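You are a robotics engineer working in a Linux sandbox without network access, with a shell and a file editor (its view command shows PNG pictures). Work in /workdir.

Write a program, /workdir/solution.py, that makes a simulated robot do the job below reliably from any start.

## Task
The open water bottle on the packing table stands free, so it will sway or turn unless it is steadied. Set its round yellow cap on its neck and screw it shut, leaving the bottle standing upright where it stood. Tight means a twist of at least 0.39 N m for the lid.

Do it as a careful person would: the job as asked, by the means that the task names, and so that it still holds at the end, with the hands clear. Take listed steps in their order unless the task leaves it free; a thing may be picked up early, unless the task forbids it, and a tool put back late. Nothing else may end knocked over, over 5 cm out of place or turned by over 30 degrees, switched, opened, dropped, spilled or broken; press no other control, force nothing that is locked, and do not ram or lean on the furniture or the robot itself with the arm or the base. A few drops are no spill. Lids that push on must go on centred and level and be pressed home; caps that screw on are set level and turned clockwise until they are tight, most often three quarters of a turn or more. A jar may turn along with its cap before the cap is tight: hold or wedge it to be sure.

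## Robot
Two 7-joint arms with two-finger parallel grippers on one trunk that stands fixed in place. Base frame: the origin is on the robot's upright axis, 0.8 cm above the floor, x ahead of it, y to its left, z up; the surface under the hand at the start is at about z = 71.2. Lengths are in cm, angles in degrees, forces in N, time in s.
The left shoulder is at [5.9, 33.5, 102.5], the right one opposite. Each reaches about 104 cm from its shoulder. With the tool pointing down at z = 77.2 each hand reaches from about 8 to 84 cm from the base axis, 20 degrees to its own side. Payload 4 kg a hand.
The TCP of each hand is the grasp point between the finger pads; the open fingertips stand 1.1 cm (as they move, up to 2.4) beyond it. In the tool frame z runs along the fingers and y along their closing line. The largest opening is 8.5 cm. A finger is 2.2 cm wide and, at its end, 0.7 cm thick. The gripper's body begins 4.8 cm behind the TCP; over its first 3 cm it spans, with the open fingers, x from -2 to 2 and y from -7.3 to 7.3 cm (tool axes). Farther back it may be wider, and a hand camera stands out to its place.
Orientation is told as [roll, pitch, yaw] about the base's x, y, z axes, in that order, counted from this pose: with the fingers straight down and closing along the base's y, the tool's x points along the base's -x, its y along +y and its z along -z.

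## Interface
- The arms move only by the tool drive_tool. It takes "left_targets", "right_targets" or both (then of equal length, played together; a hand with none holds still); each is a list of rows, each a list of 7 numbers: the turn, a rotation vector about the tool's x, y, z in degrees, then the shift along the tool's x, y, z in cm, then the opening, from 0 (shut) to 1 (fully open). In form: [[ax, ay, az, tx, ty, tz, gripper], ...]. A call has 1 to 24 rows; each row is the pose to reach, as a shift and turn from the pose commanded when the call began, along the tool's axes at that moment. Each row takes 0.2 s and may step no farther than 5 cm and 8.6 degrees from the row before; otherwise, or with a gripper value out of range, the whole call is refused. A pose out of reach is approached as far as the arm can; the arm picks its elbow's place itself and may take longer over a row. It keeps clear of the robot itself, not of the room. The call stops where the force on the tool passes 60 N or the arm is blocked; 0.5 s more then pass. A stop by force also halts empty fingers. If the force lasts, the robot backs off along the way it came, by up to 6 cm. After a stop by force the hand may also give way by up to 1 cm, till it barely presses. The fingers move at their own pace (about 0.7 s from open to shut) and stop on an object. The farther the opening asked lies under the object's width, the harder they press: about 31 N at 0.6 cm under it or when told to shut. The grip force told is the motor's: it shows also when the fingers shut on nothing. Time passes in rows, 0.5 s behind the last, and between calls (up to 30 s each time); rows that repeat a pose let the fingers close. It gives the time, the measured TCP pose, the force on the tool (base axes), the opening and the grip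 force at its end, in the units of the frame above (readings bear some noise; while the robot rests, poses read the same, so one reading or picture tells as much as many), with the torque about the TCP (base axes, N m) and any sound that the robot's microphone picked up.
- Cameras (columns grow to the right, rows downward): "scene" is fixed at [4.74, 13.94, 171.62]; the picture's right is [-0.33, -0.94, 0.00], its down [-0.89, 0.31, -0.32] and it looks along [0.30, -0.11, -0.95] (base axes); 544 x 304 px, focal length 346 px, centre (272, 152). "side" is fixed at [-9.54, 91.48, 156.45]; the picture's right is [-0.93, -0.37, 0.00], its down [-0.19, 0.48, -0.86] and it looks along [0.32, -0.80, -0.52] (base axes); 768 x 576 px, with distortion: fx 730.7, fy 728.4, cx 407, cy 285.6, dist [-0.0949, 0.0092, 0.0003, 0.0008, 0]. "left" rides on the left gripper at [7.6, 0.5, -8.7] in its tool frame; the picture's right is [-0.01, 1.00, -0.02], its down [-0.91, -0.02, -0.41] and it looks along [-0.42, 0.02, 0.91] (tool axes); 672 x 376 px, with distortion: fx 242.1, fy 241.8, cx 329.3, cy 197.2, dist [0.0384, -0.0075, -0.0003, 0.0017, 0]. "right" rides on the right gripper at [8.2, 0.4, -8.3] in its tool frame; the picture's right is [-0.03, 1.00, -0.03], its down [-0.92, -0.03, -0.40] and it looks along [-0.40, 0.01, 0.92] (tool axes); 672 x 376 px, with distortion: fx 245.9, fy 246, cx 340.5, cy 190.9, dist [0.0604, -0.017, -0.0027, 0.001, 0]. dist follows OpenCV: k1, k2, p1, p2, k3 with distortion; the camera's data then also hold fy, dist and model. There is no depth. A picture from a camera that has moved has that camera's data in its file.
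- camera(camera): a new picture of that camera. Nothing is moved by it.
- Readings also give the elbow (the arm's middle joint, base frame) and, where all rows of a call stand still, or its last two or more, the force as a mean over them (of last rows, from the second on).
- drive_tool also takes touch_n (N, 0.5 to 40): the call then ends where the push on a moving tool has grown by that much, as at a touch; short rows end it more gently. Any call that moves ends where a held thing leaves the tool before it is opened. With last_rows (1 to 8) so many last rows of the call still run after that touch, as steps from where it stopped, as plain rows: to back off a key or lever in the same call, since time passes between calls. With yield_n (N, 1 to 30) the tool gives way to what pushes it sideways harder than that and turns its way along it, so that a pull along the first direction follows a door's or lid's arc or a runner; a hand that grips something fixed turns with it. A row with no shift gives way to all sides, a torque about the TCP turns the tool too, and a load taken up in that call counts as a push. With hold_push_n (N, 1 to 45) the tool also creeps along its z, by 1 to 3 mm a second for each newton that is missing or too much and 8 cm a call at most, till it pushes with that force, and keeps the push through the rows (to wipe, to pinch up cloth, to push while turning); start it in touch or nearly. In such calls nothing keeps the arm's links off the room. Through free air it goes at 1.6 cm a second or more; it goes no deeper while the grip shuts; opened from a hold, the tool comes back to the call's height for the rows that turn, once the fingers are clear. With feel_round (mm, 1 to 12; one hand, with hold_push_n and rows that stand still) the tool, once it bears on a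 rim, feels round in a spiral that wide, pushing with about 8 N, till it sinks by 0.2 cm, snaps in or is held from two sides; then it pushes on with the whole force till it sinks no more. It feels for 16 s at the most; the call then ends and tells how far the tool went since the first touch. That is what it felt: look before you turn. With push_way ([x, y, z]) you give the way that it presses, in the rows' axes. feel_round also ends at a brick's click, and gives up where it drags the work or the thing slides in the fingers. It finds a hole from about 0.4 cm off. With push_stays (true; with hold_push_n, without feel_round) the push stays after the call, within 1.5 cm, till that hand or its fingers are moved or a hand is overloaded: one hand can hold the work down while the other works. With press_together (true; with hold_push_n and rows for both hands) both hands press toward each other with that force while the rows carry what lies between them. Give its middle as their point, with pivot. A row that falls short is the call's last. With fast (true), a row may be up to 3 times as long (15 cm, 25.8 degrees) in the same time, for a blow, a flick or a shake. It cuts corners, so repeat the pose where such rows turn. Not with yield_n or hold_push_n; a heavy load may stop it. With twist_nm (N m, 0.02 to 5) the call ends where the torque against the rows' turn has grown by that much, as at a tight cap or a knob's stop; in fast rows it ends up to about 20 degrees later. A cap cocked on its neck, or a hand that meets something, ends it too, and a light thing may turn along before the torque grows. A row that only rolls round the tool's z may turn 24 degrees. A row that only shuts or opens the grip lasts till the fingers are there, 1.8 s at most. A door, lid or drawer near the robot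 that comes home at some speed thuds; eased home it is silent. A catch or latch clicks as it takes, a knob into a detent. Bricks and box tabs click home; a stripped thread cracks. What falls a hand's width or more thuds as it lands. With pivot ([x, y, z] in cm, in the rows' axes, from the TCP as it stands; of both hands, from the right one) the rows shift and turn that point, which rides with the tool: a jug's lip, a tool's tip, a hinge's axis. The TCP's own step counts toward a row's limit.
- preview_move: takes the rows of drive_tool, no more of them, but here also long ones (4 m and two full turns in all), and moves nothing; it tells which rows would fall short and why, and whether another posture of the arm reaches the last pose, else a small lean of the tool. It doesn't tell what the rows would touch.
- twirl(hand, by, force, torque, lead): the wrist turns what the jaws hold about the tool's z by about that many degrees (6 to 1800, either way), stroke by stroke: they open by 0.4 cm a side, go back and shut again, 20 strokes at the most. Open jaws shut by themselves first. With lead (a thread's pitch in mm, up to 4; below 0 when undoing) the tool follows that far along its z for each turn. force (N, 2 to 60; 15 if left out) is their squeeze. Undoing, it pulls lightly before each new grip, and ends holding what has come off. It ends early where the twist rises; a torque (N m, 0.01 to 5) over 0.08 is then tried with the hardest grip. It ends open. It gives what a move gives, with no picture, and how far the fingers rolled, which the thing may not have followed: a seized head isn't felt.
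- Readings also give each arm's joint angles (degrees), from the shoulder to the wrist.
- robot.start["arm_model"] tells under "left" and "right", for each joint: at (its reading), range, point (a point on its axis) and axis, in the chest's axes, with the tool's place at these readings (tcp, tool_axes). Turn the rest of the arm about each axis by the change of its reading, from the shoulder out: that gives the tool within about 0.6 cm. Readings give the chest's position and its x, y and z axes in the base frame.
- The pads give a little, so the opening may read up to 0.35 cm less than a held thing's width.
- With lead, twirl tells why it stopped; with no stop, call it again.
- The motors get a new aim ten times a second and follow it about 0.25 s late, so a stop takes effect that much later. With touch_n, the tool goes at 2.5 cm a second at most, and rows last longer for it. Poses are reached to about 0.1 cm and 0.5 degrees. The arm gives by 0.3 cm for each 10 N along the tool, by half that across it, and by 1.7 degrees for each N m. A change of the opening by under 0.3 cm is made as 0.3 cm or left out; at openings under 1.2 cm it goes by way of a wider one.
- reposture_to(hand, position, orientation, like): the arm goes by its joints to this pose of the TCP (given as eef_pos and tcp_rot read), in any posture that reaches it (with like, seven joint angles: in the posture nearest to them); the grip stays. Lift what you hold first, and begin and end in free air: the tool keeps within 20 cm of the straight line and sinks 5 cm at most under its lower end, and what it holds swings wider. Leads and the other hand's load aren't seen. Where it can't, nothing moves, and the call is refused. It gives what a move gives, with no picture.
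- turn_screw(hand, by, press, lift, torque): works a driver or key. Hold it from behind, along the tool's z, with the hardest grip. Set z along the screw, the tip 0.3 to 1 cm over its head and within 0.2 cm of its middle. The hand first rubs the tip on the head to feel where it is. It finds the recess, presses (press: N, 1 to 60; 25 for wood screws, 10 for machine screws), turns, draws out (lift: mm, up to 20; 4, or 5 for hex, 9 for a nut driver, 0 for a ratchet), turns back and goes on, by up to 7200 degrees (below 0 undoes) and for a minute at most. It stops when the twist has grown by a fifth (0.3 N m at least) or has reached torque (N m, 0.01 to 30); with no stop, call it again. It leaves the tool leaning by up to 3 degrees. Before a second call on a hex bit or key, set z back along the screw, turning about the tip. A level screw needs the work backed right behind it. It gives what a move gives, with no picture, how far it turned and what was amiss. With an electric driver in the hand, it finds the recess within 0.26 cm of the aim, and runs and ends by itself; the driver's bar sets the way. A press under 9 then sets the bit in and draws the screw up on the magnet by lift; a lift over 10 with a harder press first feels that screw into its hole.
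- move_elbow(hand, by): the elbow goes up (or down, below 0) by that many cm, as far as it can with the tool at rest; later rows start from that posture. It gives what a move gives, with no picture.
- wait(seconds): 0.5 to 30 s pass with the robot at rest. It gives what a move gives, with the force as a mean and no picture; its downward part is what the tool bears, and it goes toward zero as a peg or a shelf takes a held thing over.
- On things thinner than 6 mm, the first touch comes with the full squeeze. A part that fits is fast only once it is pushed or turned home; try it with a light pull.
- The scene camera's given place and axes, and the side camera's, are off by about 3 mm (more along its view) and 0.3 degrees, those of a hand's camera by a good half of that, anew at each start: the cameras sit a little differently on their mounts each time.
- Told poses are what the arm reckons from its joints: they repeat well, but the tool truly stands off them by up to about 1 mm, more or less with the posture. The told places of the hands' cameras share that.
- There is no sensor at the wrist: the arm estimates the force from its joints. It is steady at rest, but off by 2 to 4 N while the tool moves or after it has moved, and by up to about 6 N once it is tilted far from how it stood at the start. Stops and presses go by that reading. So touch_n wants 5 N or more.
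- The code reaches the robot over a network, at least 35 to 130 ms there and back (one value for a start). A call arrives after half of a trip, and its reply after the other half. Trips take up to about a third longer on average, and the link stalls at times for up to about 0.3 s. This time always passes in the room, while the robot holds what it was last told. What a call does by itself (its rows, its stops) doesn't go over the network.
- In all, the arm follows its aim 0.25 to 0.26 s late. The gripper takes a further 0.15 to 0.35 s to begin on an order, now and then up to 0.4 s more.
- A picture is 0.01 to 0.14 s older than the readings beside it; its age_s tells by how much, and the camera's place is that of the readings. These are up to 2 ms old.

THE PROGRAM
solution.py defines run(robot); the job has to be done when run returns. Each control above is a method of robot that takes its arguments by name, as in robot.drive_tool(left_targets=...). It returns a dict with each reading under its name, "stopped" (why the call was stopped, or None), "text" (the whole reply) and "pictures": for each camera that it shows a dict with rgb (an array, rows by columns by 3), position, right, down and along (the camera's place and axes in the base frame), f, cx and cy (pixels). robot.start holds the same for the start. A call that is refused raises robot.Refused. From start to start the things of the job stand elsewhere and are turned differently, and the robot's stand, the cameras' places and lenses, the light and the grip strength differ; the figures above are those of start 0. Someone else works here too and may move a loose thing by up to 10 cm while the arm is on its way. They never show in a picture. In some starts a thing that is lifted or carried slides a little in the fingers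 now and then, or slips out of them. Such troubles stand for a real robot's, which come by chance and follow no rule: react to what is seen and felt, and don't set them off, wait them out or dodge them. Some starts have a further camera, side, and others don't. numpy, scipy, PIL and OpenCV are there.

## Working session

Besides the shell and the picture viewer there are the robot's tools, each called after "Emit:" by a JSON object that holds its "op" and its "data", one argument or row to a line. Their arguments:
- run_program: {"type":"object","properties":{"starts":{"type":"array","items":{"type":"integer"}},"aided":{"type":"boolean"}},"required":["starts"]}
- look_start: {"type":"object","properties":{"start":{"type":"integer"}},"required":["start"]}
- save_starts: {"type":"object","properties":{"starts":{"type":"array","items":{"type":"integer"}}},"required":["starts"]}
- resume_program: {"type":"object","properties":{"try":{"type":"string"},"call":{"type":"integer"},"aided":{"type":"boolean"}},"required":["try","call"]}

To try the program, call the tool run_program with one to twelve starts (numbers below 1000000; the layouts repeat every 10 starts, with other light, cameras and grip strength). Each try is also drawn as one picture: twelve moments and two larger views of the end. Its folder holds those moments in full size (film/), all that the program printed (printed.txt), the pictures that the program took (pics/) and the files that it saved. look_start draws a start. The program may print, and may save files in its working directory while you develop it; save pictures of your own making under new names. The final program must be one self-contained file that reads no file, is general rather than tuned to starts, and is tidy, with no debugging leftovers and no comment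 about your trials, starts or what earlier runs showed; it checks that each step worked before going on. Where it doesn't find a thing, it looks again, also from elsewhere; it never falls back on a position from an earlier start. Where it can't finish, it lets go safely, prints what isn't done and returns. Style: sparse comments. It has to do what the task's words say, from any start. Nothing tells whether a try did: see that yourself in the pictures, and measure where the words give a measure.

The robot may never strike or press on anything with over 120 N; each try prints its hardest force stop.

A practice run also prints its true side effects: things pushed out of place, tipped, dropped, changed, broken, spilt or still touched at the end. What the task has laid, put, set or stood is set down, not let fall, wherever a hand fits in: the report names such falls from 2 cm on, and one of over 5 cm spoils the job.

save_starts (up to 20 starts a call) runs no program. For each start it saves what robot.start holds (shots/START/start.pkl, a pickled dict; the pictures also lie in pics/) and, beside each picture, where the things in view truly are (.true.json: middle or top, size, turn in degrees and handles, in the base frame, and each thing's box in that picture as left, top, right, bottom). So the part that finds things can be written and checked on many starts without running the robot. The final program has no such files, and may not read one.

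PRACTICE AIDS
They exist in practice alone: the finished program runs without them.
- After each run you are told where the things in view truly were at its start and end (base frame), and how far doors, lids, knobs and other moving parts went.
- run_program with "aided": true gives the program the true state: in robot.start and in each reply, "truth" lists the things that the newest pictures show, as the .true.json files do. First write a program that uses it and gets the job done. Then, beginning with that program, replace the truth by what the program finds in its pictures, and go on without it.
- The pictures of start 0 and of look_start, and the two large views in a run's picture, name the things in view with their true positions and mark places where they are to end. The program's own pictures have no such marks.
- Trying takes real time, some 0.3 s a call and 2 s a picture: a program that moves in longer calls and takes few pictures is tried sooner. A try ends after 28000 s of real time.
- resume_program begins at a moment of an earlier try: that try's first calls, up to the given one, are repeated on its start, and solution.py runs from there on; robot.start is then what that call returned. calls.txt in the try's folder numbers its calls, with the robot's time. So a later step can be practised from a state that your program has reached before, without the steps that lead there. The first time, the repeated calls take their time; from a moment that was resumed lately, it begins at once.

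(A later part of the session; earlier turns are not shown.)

View /workdir/dev/m1.png

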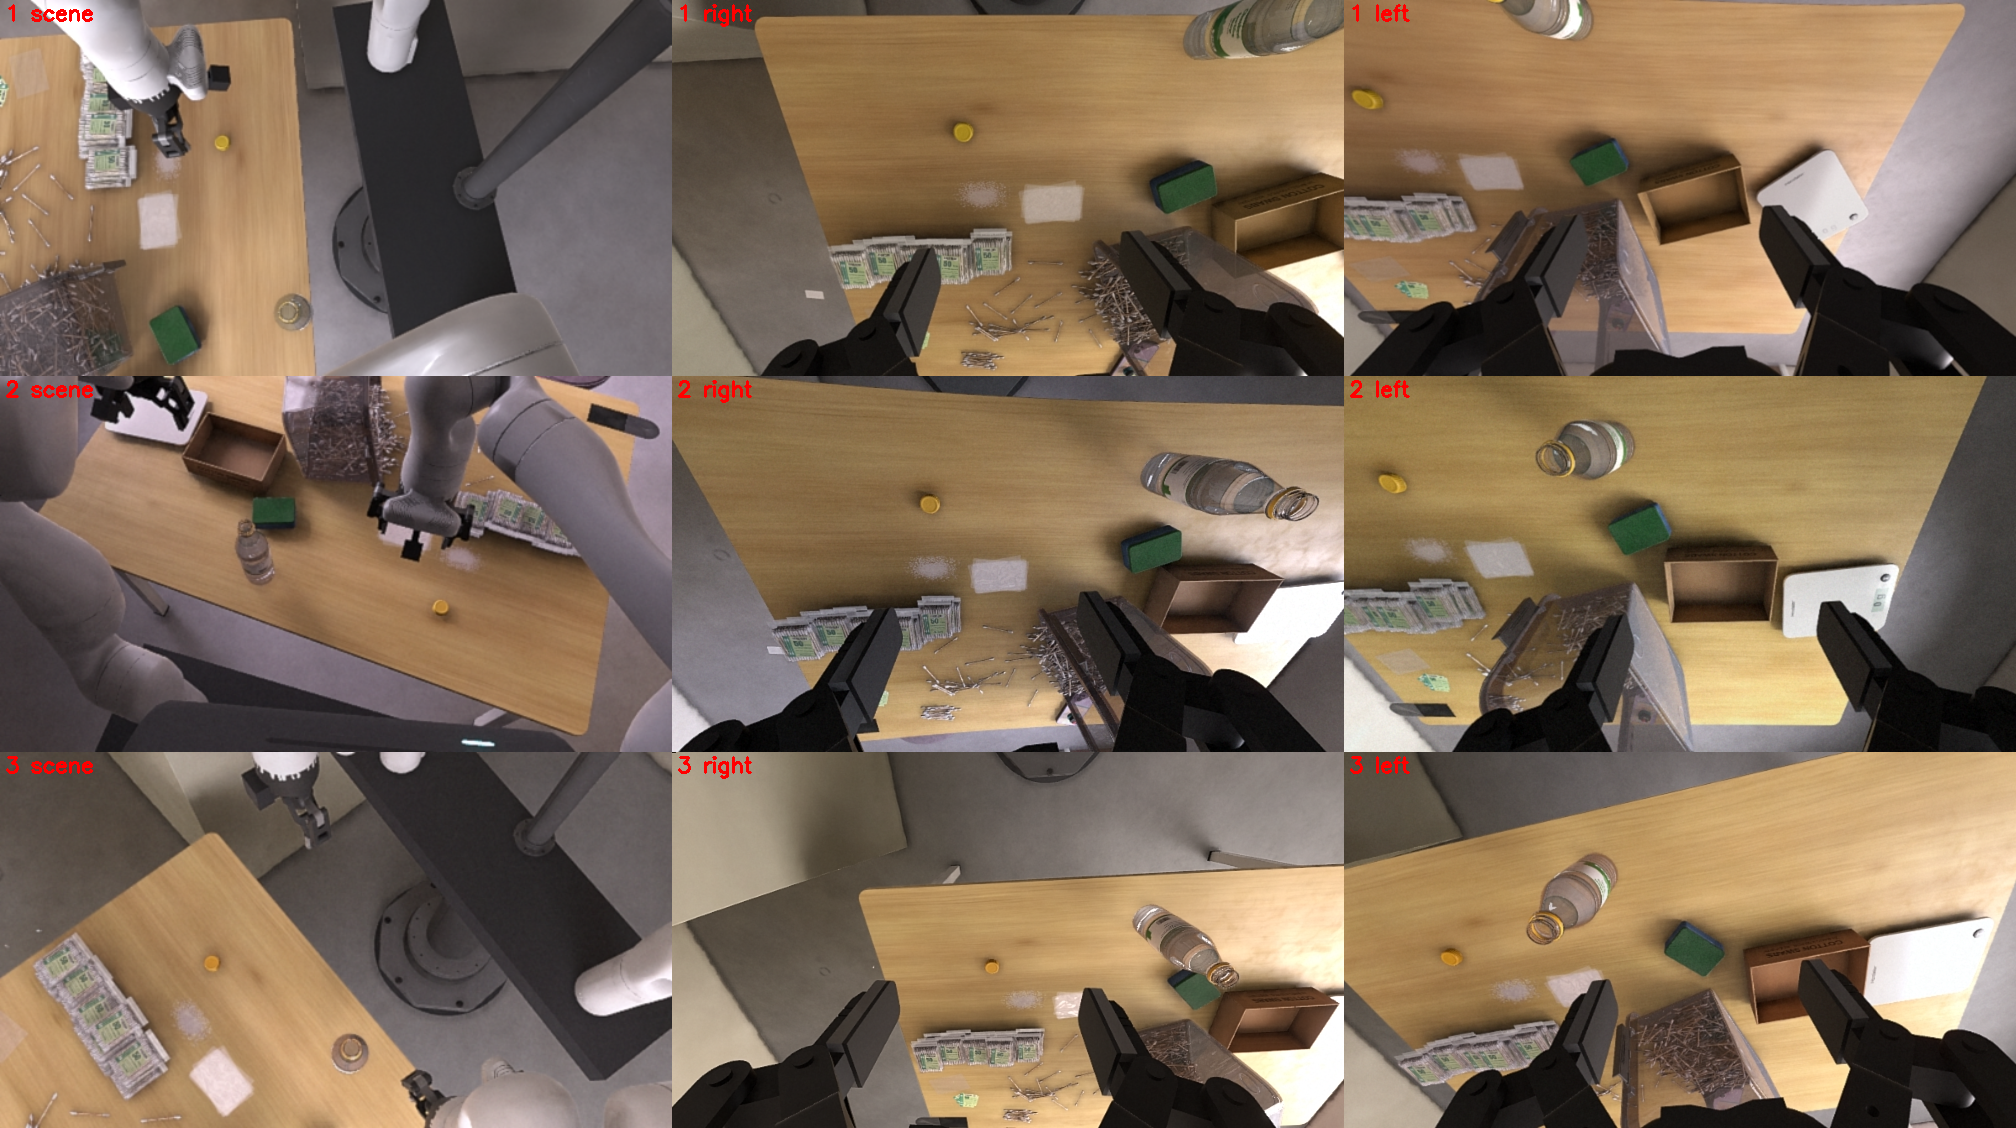

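View /workdir/dev/m2.png

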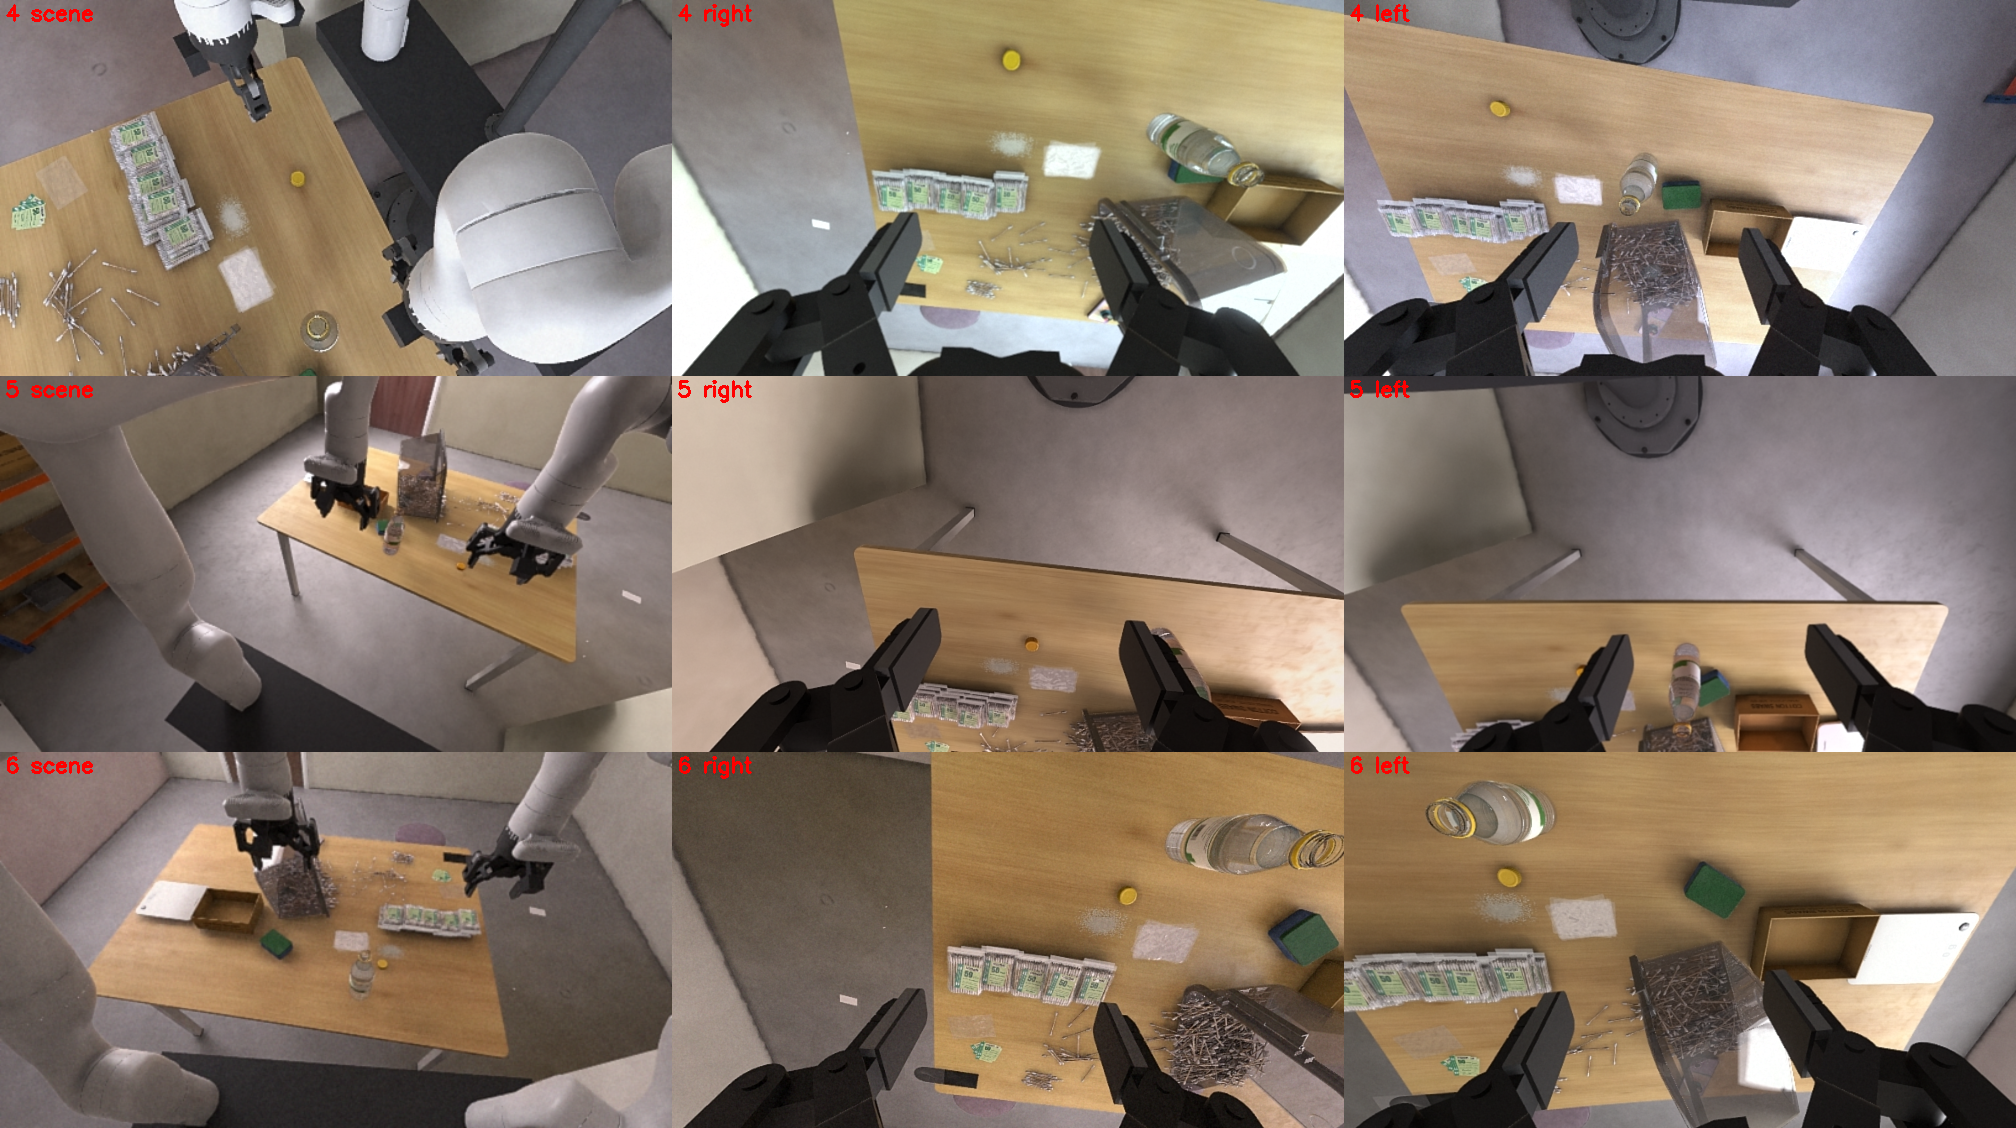

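View /workdir/dev/m3.png

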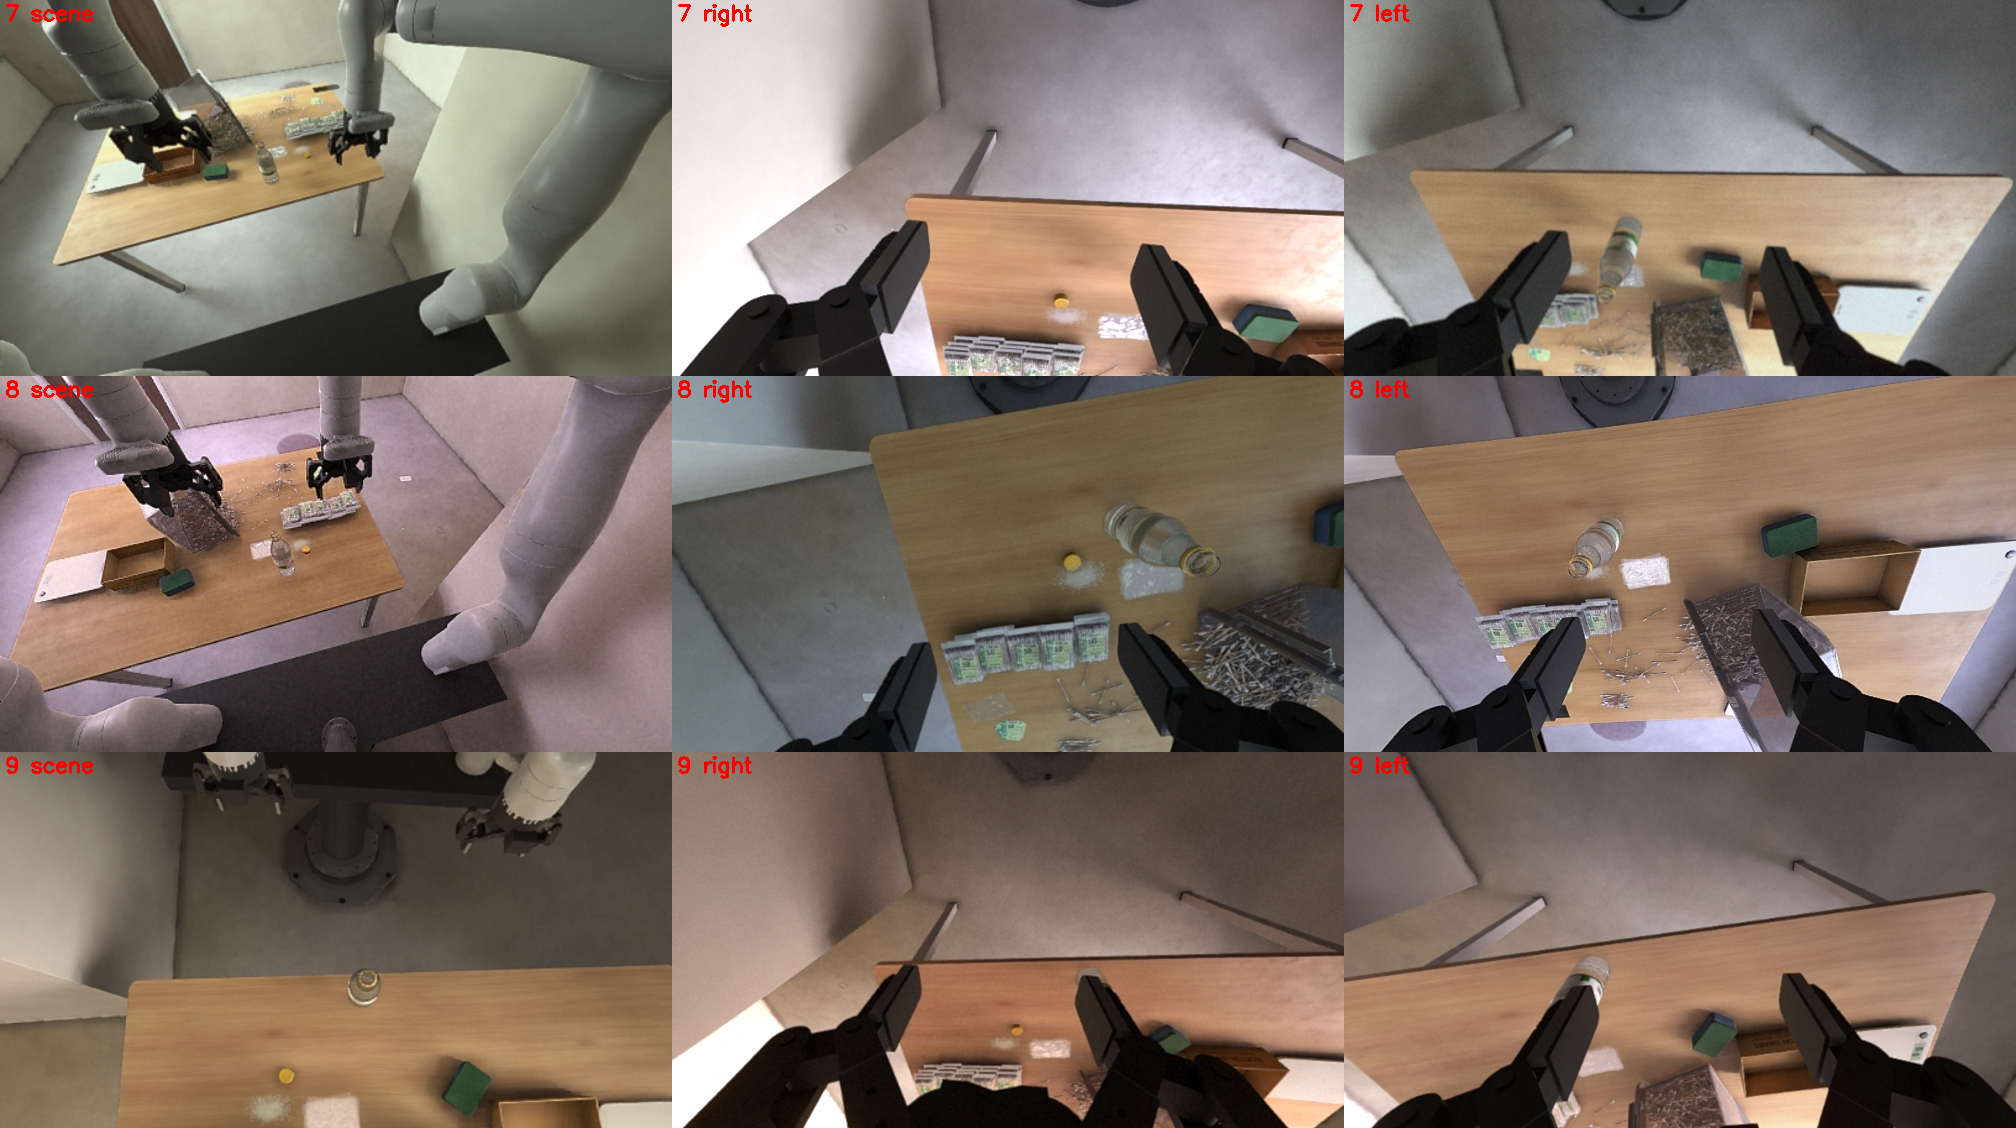

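```bash
cd /workdir; cat > dev/cam.py <<'E'
import numpy as np, cv2, pickle, json, glob
def axes(p): return np.array([p['right'],p['down'],p['along']],float)
def K(p): return np.array([[p['f'],0,p['cx']],[0,p.get('fy',p['f']),p['cy']],[0,0,1.]])
def proj(p,P):
    c=(np.atleast_2d(P)-np.array(p['position']))@axes(p).T
    uv,_=cv2.projectPoints(c.astype(float),np.zeros(3),np.zeros(3),K(p),np.array(p.get('dist',np.zeros(5)),float))
    return uv[:,0]
def ray(p,uv):
    n=cv2.undistortPoints(np.array(uv,float).reshape(-1,1,2),K(p),np.array(p.get('dist',np.zeros(5)),float))[:,0]
    return np.c_[n,np.ones(len(n))]@axes(p)
def onz(p,uv,z):
    r=ray(p,uv); o=np.array(p['position'])
    return o+r*((z-o[2])/r[:,2:3])
def load(i): return pickle.load(open(f'/workdir/shots/{i}/start.pkl','rb'))
def truth(i):
    d={}
    for f in glob.glob(f'/workdir/shots/{i}/pics/*.true.json'):
        for o in json.load(open(f))['things']: d[o['name']]=o
    return d
E
cd dev; python3 -c "
from cam import *
for i,c,uv in [(3,'right',(992-672,967-752)),(5,'right',(1032-672,645-376)),(7,'right',(1061-672,301)),(9,'right',(1017-672,1030-752))]:
    s=load(i); t=truth(i); print(i,onz(s['pictures'][c],uv,t['water bottle']['foot_top_z'][0]+.8))
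for i in range(10):
    print(i)
    t=truth(i); t.update(truth(i+10))
    for n,o in t.items():
        if 'swab' in n or 'zip' in n: continue
        print('   ',n,o['centre'],o.get('size'),o.get('yaw'),o.get('foot_top_z'))
from scipy.spatial.transform import Rotation as R
for i in range(20):
    s=load(i)
    for h in ('left','right'):
        p=s['pictures'][h]
        print(i,h,np.round(np.array(p['position'])-s[h+'_eef_pos'],1),np.round(p['along'],2),p['cx'],p['cy'],end=' | ')
    print()
"

```

```text
3 [[ 66.03394955 -15.87100314  71.9       ]]
5 [[ 78.17594074 -12.29129816  72.1       ]]
7 [[82.08289446 -9.90297359 72.4       ]]
9 [[86.56530591 -7.75168698 73.2       ]]
0
    water bottle [26.2, 12.2, 83.0] [6.4, 6.4, 21.3] 163.0 [72.4, 93.7]
    storage box rear latch [55.5, 18.6, 86.4] None None None
    lid [45.8, -10.4, 73.0] [3.2, 3.2, 1.3] 139.0 [72.4, 73.7]
    sponge [46.3, 34.1, 74.0] None None None
    storage box [71.4, 32.5, 85.0] [28.4, 35.9, 18.0] 110.0 [69.5, 100.6]
1
    water bottle [34.2, 18.3, 82.6] [6.4, 6.4, 21.3] -6.0 [71.9, 93.2]
    storage box rear latch [64.7, 5.3, 85.9] None None None
    lid [44.7, -19.5, 72.6] [3.2, 3.2, 1.3] 47.0 [71.9, 73.2]
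    sponge [58.1, 18.4, 73.5] None None None
    card packing tray [67.5, 37.0, 74.9] [20.0, 14.0, 6.0] 104.0 [71.9, 77.9]
    storage box [82.1, 17.4, 84.5] [28.4, 35.9, 18.0] 104.0 [69.0, 100.1]
2
    water bottle [38.2, 30.0, 83.3] [6.4, 6.4, 21.3] -159.0 [72.6, 93.9]
    storage box rear latch [61.4, 12.2, 86.6] None None None
    lid [40.9, -9.2, 73.3] [3.2, 3.2, 1.3] 51.0 [72.6, 73.9]
    sponge [52.3, 31.5, 74.2] None None None
    card packing tray [64.7, 45.1, 74.1] [20.0, 14.0, 6.0] 87.0 [71.1, 77.1]
3
    water bottle [53.8, 15.4, 82.4] [6.4, 6.4, 21.3] -174.0 [71.7, 93.0]
    storage box rear latch [79.3, 16.3, 85.7] None None None
    sponge [69.1, 29.5, 72.7] None None None
4
    water bottle [50.1, 17.3, 82.7] [6.4, 6.4, 21.3] 15.0 [72.0, 93.3]
    storage box rear latch [62.8, 10.7, 86.0] None None None
    lid [38.9, -13.3, 72.7] [3.2, 3.2, 1.3] 33.0 [72.0, 73.3]
    sponge [57.4, 26.4, 73.6] None None None
5
    water bottle [74.5, 14.9, 83.3] [6.4, 6.4, 21.3] -31.0 [72.6, 93.9]
6
    water bottle [37.2, -4.0, 82.5] [6.4, 6.4, 21.3] -140.0 [71.9, 93.2]
    storage box rear latch [60.0, 9.3, 85.9] None None None
    lid [46.6, -11.1, 72.7] [3.2, 3.2, 1.3] 137.0 [72.1, 73.4]
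    sponge [51.4, 23.4, 73.5] None None None
7
    water bottle [72.1, 8.0, 83.2] [6.4, 6.4, 21.3] -121.0 [72.5, 93.8]
8
    water bottle [47.7, 5.2, 81.9] [6.4, 6.4, 21.3] -152.0 [71.2, 92.5]
    storage box rear latch [62.6, 22.6, 85.2] None None None
    lid [54.2, -3.2, 71.9] [3.2, 3.2, 1.3] 84.0 [71.2, 72.5]
9
    water bottle [68.2, 7.2, 83.0] [6.4, 6.4, 21.3] 65.0 [72.4, 93.7]
0 left [-7.7  0.5  8.7] [ 0.41  0.02 -0.91] 329.3 197.2 | 0 right [-8.3  0.3  8.3] [ 0.4   0.01 -0.92] 340.5 190.9 | 
1 left [-7.4  0.   8.2] [ 0.46 -0.02 -0.89] 320.5 178.8 | 1 right [-7.8 -0.3  8.5] [ 0.4  -0.02 -0.92] 338.6 190.3 | 
2 left [-8.4 -0.1  8.5] [ 0.5  -0.06 -0.87] 355.2 196.2 | 2 right [-7.9  0.3  8.1] [ 0.49  0.05 -0.87] 333.6 185.2 | 
3 left [-8.1 -0.1  8.7] [ 0.49 -0.04 -0.87] 340.5 188.3 | 3 right [-7.8  0.4  8.1] [ 0.45  0.01 -0.89] 334.7 191.8 | 
4 left [-7.7  0.4  8.5] [ 0.39  0.05 -0.92] 338.9 180.5 | 4 right [-8.2  0.2  8.6] [ 0.5  -0.   -0.87] 335.8 183.3 | 
5 left [-7.8 -0.5  8.5] [ 0.37 -0.03 -0.93] 352.8 196.0 | 5 right [-7.9  0.4  8.4] [ 0.44 -0.07 -0.9 ] 350.6 191.0 | 
6 left [-7.6  0.1  8.5] [ 0.48  0.05 -0.88] 334.7 196.4 | 6 right [-7.9  0.3  8.3] [ 0.45  0.03 -0.89] 356.2 198.1 | 
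7 left [-8.2  0.4  8.2] [ 0.46 -0.03 -0.89] 330.3 188.6 | 7 right [-7.6 -0.5  8.2] [ 0.49 -0.06 -0.87] 337.1 198.1 | 
8 left [-7.8  0.5  8.2] [ 0.43 -0.06 -0.9 ] 315.8 190.9 | 8 right [-8.  -0.   8.7] [ 0.37 -0.05 -0.93] 332.1 188.2 | 
9 left [-7.9  0.2  8.1] [ 0.46  0.03 -0.89] 352.8 184.1 | 9 right [-7.9 -0.1  8.6] [ 0.48 -0.03 -0.87] 318.1 192.9 | 
10 left [-8.4  0.6  8.6] [ 0.48 -0.01 -0.88] 342.4 186.2 | 10 right [-8.1  0.1  8.1] [ 0.36 -0.03 -0.93] 353.2 185.5 | 
11 left [-8.1  0.3  8.2] [ 0.43  0.05 -0.9 ] 317.6 187.3 | 11 right [-7.4 -0.3  8.1] [ 0.48 -0.   -0.88] 325.2 181.0 | 
12 left [-7.6  0.3  8.4] [ 0.36  0.   -0.93] 328.2 185.3 | 12 right [-7.2 -0.5  8. ] [ 0.48 -0.03 -0.88] 316.8 185.0 | 
13 left [-8.4 -0.   8.5] [ 0.41 -0.03 -0.91] 350.0 186.4 | 13 right [-8.1 -0.2  8.2] [ 0.43 -0.02 -0.9 ] 336.1 189.2 | 
14 left [-8.   0.1  8.4] [ 0.5  -0.03 -0.86] 346.4 186.6 | 14 right [-8.4 -0.   8.7] [ 0.43 -0.   -0.9 ] 336.6 187.5 | 
15 left [-8.1 -0.1  8.1] [ 0.48 -0.05 -0.88] 328.7 189.3 | 15 right [-8.  -0.1  8.5] [ 0.47 -0.06 -0.88] 327.2 190.3 | 
16 left [-8.  -0.5  8.4] [ 0.44 -0.02 -0.9 ] 335.5 194.2 | 16 right [-8.2  0.5  8.1] [ 0.47  0.02 -0.88] 322.8 187.5 | 
17 left [-8.4  0.3  8.7] [ 0.48 -0.03 -0.88] 334.5 193.2 | 17 right [-8.4 -0.1  8.5] [ 0.47  0.05 -0.88] 352.8 184.1 | 
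18 left [-8.2 -0.1  8.4] [ 0.43 -0.05 -0.9 ] 329.8 185.5 | 18 right [-7.5  0.2  8.6] [ 0.38 -0.   -0.92] 328.1 194.8 | 
19 left [-7.9  0.5  8.7] [ 0.46  0.04 -0.89] 320.5 183.6 | 19 right [-8.2 -0.2  8.4] [ 0.43 -0.01 -0.9 ] 319.8 190.9 | 
```

Emit:
{"op": "look_start", "data": {
  "start": 9
}}

```text
time: 0.0
left_eef_pos: [47.7, 25.93, 107.28]
left_tcp_rot: [0.0, 0.0, 0.0]
left_ft_force: [0.0, 0.0, 0.0]
left_torque: [0.0, 0.0, 0.0]
left_opening: 8.53
left_finger_force: 0.0
left_joint angles: [-8.0, 17.2, -24.1, 82.7, 7.0, 81.6, 163.8]
left_elbow: [17.99, 35.31, 142.7]
right_eef_pos: [43.68, -14.45, 108.94]
right_tcp_rot: [0.0, -0.1, 0.0]
right_ft_force: [0.0, 0.0, 0.0]
right_torque: [0.0, 0.0, 0.0]
right_opening: 8.53
right_finger_force: 0.0
right_joint angles: [-3.3, 19.5, -42.5, 80.2, 13.1, 85.3, 141.4]
right_elbow: [19.48, -34.49, 142.3]
chest position: [0.0, 0.0, 102.46]
chest axes: [[1.0, -0.0004, 0.0], [0.0004, 1.0, 0.0], [0.0, 0.0, 1.0]]
pictures: runs/002_start9/pics/000_scene.png, runs/002_start9/pics/000_right.png, runs/002_start9/pics/000_left.png, runs/002_start9/pics/000_side.png
```

```bash
cd /workdir; cat > dev/base.py <<'E'
import numpy as np, cv2, pickle
from scipy.spatial.transform import Rotation as Rot
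R0 = np.diag([-1., 1, -1])
def ori(yaw, lean): return Rot.from_euler('yz', [lean, yaw], degrees=True).as_matrix() @ R0
def tip(w): return 1.1 + 0.935*(np.sqrt(5.715**2-(w/2-.49)**2)-4.3)
class Bot:
    def __init__(s, robot):
        s.r = robot; s.last = robot.start; s.cmd = {}; s.truth = {}; s.n=0
        s.note(robot.start)
        for h in ('left', 'right'):
            s.cmd[h] = [*s.pose(h), s.last[h+'_opening']]
    def note(s, rep):
        s.last = {**s.last, **rep}
        t = rep.get('truth') or []
        if isinstance(t, dict): t = t['things']
        for o in t: s.truth[o['name']] = o
    def pose(s, h):
        return np.array(s.last[h+'_eef_pos']), Rot.from_euler('xyz', s.last[h+'_tcp_rot'], degrees=True).as_matrix() @ R0
    def show(s, h, tag=''):
        l = s.last; p, R = s.pose(h)
        print(f"{tag} t={l['time']} {h} p={l[h+'_eef_pos']} rot={l[h+'_tcp_rot']} err={np.round(p-s.cmd[h][0],2)} {np.round(Rot.from_matrix(R@s.cmd[h][1].T).as_rotvec(degrees=True),1)} F={l[h+'_ft_force']} T={l[h+'_torque']} o={l[h+'_opening']} g={l[h+'_finger_force']} q={np.round(l[h+'_joint angles']).astype(int).tolist()} stop={l['stopped']}")
    def rows(s, h, poses, tag='', **kw):
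        for k in range(0, len(poses), 24):
            p0, Q, _ = s.cmd[h]; part = poses[k:k+24]
            rows = [[*Rot.from_matrix(Q.T@R).as_rotvec(degrees=True), *(Q.T@(p-p0)), min(1, w/8.5)] for p, R, w in part]
            rep = s.r.drive_tool(**{h+'_targets': [[float(x) for x in r] for r in rows]}, **kw)
            s.note(rep); s.cmd[h] = list(part[-1]); s.show(h, tag)
            if rep['stopped']:
                print('   TEXT', [x for x in rep['text'].split('\n') if not x.startswith(('left_','right_','chest','time'))])
                s.cmd[h][:2] = s.pose(h); return rep
        return rep
    def go(s, h, p=None, R=None, w=None, step=3., hold=0, tag='', **kw):
        p0, Q, w0 = s.cmd[h]
        p = p0 if p is None else np.array(p, float); R = Q if R is None else R; w = w0 if w is None else w
        rv = Rot.from_matrix(R@Q.T).as_rotvec()
        n = max(1, int(np.ceil(max(np.linalg.norm(p-p0)/step, np.degrees(np.linalg.norm(rv))/8))))
        poses = [(p0+(p-p0)*i/n, Rot.from_rotvec(rv*i/n).as_matrix()@Q, w) for i in range(1, n+1)]
        return s.rows(h, poses+poses[-1:]*hold, tag, **kw)
    def pic(s, c, tag=''):
        rep = s.r.camera(camera=c); s.note(rep); s.n+=1
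        pickle.dump(rep, open(f'p{s.n:02d}_{c}_{tag}.pkl', 'wb'))
        print('   pic', s.n, c, tag, [(n,s.truth[n]['centre'],s.truth[n]['yaw'],s.truth[n]['tilt']) for n in ('lid','water bottle') if n in s.truth])
        return rep['pictures'][c]
Z = np.array([0,0,1.])
E
cat > dev/e1.py <<'E'
def run(robot):
    b = Bot(robot)
    B = np.array(b.truth['water bottle']['centre']); zt = b.truth['water bottle']['foot_top_z'][0]
    b.go('right', [52,-16,108], ori(-80,0)); rep=b.go('right', [60,-16,95], ori(-165,0))
    print(rep.keys(), rep['pictures'].keys(), rep['text'])
    b.pic('right','far')
    C = np.array(b.truth['lid']['centre'])
    phi=-50; d=np.array([np.cos(np.radians(phi)),np.sin(np.radians(phi)),0])
    G = np.array([B[0],B[1],zt+12])
    b.go('left', G-d*14+Z*22, ori(phi+180,20))
    b.pic('left','high')
    b.go('left', G-d*14+Z*12, ori(phi+180,80))
    b.pic('left','mid')
    b.go('left', G-d*12, ori(phi+180,90))
    b.pic('left','pre')
    B = np.array(b.truth['water bottle']['centre']); G = np.array([B[0],B[1],zt+12])
    b.go('left', G-d*6); b.pic('left','pre2')
    b.go('left', G, step=1); b.pic('left','in')
    b.go('left', w=6.2, tag='grip'); b.pic('left','grip')
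    b.go('right', [C[0],C[1],zt+10], w=5.5); b.pic('right','near')
    C = np.array(b.truth['lid']['centre'])
    b.go('right', [C[0],C[1],zt+4.5]); b.pic('right','near2')
    b.go('right', [C[0],C[1],zt+1], step=.2, touch_n=6, tag='touch')
    b.go('right', [C[0],C[1],zt+2.55], tag='up')
    b.go('right', w=0, tag='grip'); b.pic('right','grip')
    b.go('right', [C[0],C[1],zt+28], tag='lift'); b.pic('right','lift')
    b.pic('left','x')
    B = np.array(b.truth['water bottle']['centre'])
    b.go('right', [B[0],B[1],zt+28], tag='over'); b.pic('right','over'); b.pic('left','over')
    b.go('right', [B[0],B[1],zt+21.3+2.55+.4], tag='over'); b.pic('right','over2'); b.pic('left','over2')
    b.go('right', [B[0],B[1],zt+21.3], step=.15, touch_n=6, tag='touch'); b.pic('right','on'); b.pic('left','on'); b.pic('scene','on')
    for k in range(3):
        for i in range(5):
            p,R,w=b.cmd['right']
            rep=b.go('right', p-Z*.015, Rot.from_euler('z',-20,degrees=True).as_matrix()@R, twist_nm=.45, tag='turn')
            if rep['stopped']: break
        b.pic('left','turned')
        b.go('right', w=4.5, tag='open'); b.pic('right','open')
        if rep['stopped']: break
        b.go('right', R=ori(-165,0)); b.go('right', w=0, tag='shut')
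    rep=robot.twirl(hand='right', by=400, force=30, torque=.5, lead=3); print(rep['text']); b.note(rep)
    b.cmd['right']=[*b.pose('right'),5]
    b.pic('left','end')
    b.go('right', b.cmd['right'][0]+Z*8); b.pic('right','end')
    b.go('left', w=8.5); b.go('left', G-d*12); b.pic('left','end')
E
cat dev/base.py dev/e1.py > solution.py
```

```text
(no output)
```

Emit:
{"op": "run_program", "data": {
  "starts": [3],
  "aided": true
}}

```text
start 3: the program ran to its end; ended at 130 s after 73 calls; force stops 0; side effects: none; picture: runs/003_start3/film.png
truly, at the start (base frame, cm): water bottle middle [53.8, 15.4, 81.7], turned -174.0 degrees; storage box rear latch middle [79.3, 16.3, 85.1], turned to 92.0 degrees (shut 0.0, open 120.0); sponge middle [69.1, 29.5, 72.7]; cotton swab middle [84.1, 27.5, 76.1], turned 121.0 degrees
truly, at the end (base frame, cm): water bottle middle [52.7, 16.8, 81.7], turned 106.0 degrees; lid middle [52.7, 16.8, 92.1], turned 125.0 degrees; sponge middle [69.1, 29.5, 72.7]; storage box rear latch middle [79.3, 16.3, 85.1], turned to 92.0 degrees (shut 0.0, open 120.0); spare zip bag middle [76.5, 5.6, 71.4]; spare zip bag middle [76.4, 5.7, 71.2]; cotton swab middle [81.5, 28.1, 73.1], turned 111.0 degrees; spare zip bag middle [76.4, 5.0, 71.4]; spare zip bag middle [76.3, 4.8, 71.2]; spare zip bag middle [76.7, 5.5, 71.3]; spare zip bag middle [76.9, 5.4, 71.1]; cotton swab middle [82.3, 27.5, 73.9], turned 113.0 degrees; cotton swab middle [82.7, 27.6, 72.9], turned 93.0 degrees; cotton swab middle [84.1, 27.5, 76.1], turned 121.0 degrees; cotton swab middle [83.8, 28.0, 73.4], turned 114.0 degrees; cotton swab middle [84.5, 26.3, 75.2], turned -69.0 degrees
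truly, parts that move: storage box rear latch turns from 0 (shut) to 120 (open) degrees: 92 at the start, 92 to 92 on the way, 92 at the end
'lid', [53.8, 15.3, 92.1], 175.0, 0), ('water bottle', [53.8, 15.2, 81.8], 139.0, 0)]
open t=69.6 right p=[53.76, 15.38, 93.97] rot=[0.1, 0.3, 95.3] err=[ 0.01 -0.01 -0.07] [-0.3  0.1  0.3] F=[0.3, -1.4, 0.8] T=[0.21, -0.26, -0.06] o=4.51 g=0.0 q=[48, 61, 14, 26, -12, 94, -127] stop=None
   pic 25 right open [('lid', [53.8, 15.3, 92.1], 175.0, 0), ('water bottle', [53.8, 15.2, 81.8], 139.0, 0)]
 t=72.9 right p=[53.78, 15.38, 94.03] rot=[0.3, 0.1, -164.9] err=[ 0.03 -0.01 -0.01] [-0.3 -0.2  0.1] F=[1.2, -0.7, 0.2] T=[0.14, -0.06, -0.16] o=4.51 g=0.1 q=[46, 61, 1, 26, -1, 94, -30] stop=None
shut t=74.5 right p=[53.82, 15.35, 94.06] rot=[0.3, 0.1, -164.9] err=[ 0.07 -0.04  0.02] [-0.3 -0.2  0.1] F=[1.2, -1.4, 0.7] T=[0.14, -0.1, -0.18] o=3.11 g=40.7 q=[46, 60, 1, 26, -1, 93, -30] stop=None
time: 125.4
left_eef_pos: [53.76, 15.41, 83.16]
left_tcp_rot: [-41.4, 90.0, 88.3]
left_ft_force: [3.6, 5.0, 0.8]
left_mean force: [3.73, 5.21, 0.49]
left_torque: [0.15, -0.18, -0.4]
left_opening: 6.1
left_finger_force: 2.6
left_joint angles: [-68.9, 125.9, -73.0, 124.8, -5.4, -11.7, 134.6]
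left_elbow: [17.5, 65.5, 78.31]
right_eef_pos: [53.16, 16.92, 94.21]
right_tcp_rot: [0.6, -0.1, -165.0]
right_ft_force: [0.4, -0.2, 0.8]
right_mean force: [0.3, -0.42, 0.63]
right_torque: [0.01, -0.04, -0.27]
right_opening: 4.74
right_finger_force: 0.1
right_joint angles: [47.1, 63.5, 2.2, 19.4, -1.5, 97.5, -31.3]
right_elbow: [31.97, -5.82, 121.21]
chest position: [0.0, -0.01, 102.49]
chest axes: [[1.0, 0.0, 0.0], [0.0, 1.0, 0.0], [0.0, 0.0, 1.0]]
fingers rolled: 400.0
strokes: 5
   pic 26 left end [('lid', [52.7, 16.7, 92.1], 125.0, 0), ('water bottle', [52.7, 16.7, 81.7], 106.0, 0)]
 t=126.9 right p=[53.03, 16.88, 97.96] rot=[0.5, 0.3, -165.0] err=[-0.13 -0.04 -4.25] [ 0.2 -0.4  0. ] F=[0.5, 0.0, 1.4] T=[-0.02, 0.03, -0.3] o=5.03 g=0.0 q=[47, 68, 4, 2, -4, 110, -32] stop=None
   pic 27 right end [('lid', [52.7, 16.7, 92.1], 125.0, 0), ('water bottle', [52.7, 16.7, 81.7], 106.0, 0)]
 t=128.2 left p=[53.75, 15.43, 83.15] rot=[-34.4, 90.0, 95.3] err=[-0.05  0.03  0.05] [ 0.  -0.  -0.3] F=[3.2, 4.4, -0.1] T=[0.08, -0.17, -0.39] o=8.47 g=0.0 q=[-69, 126, -73, 125, -5, -12, 135] stop=None
 t=129.7 left p=[46.05, 24.55, 83.15] rot=[-43.9, 90.0, 85.9] err=[-0.04 -0.04  0.05] [-0.  -0.  -0.2] F=[5.1, 4.1, 0.4] T=[0.19, -0.14, -0.7] o=8.47 g=0.0 q=[-91, 116, -61, 130, -5, 4, 134] stop=None
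   pic 28 left end [('lid', [52.7, 16.8, 92.1], 125.0, 0), ('water bottle', [52.7, 16.8, 81.7], 106.0, 0)]
```

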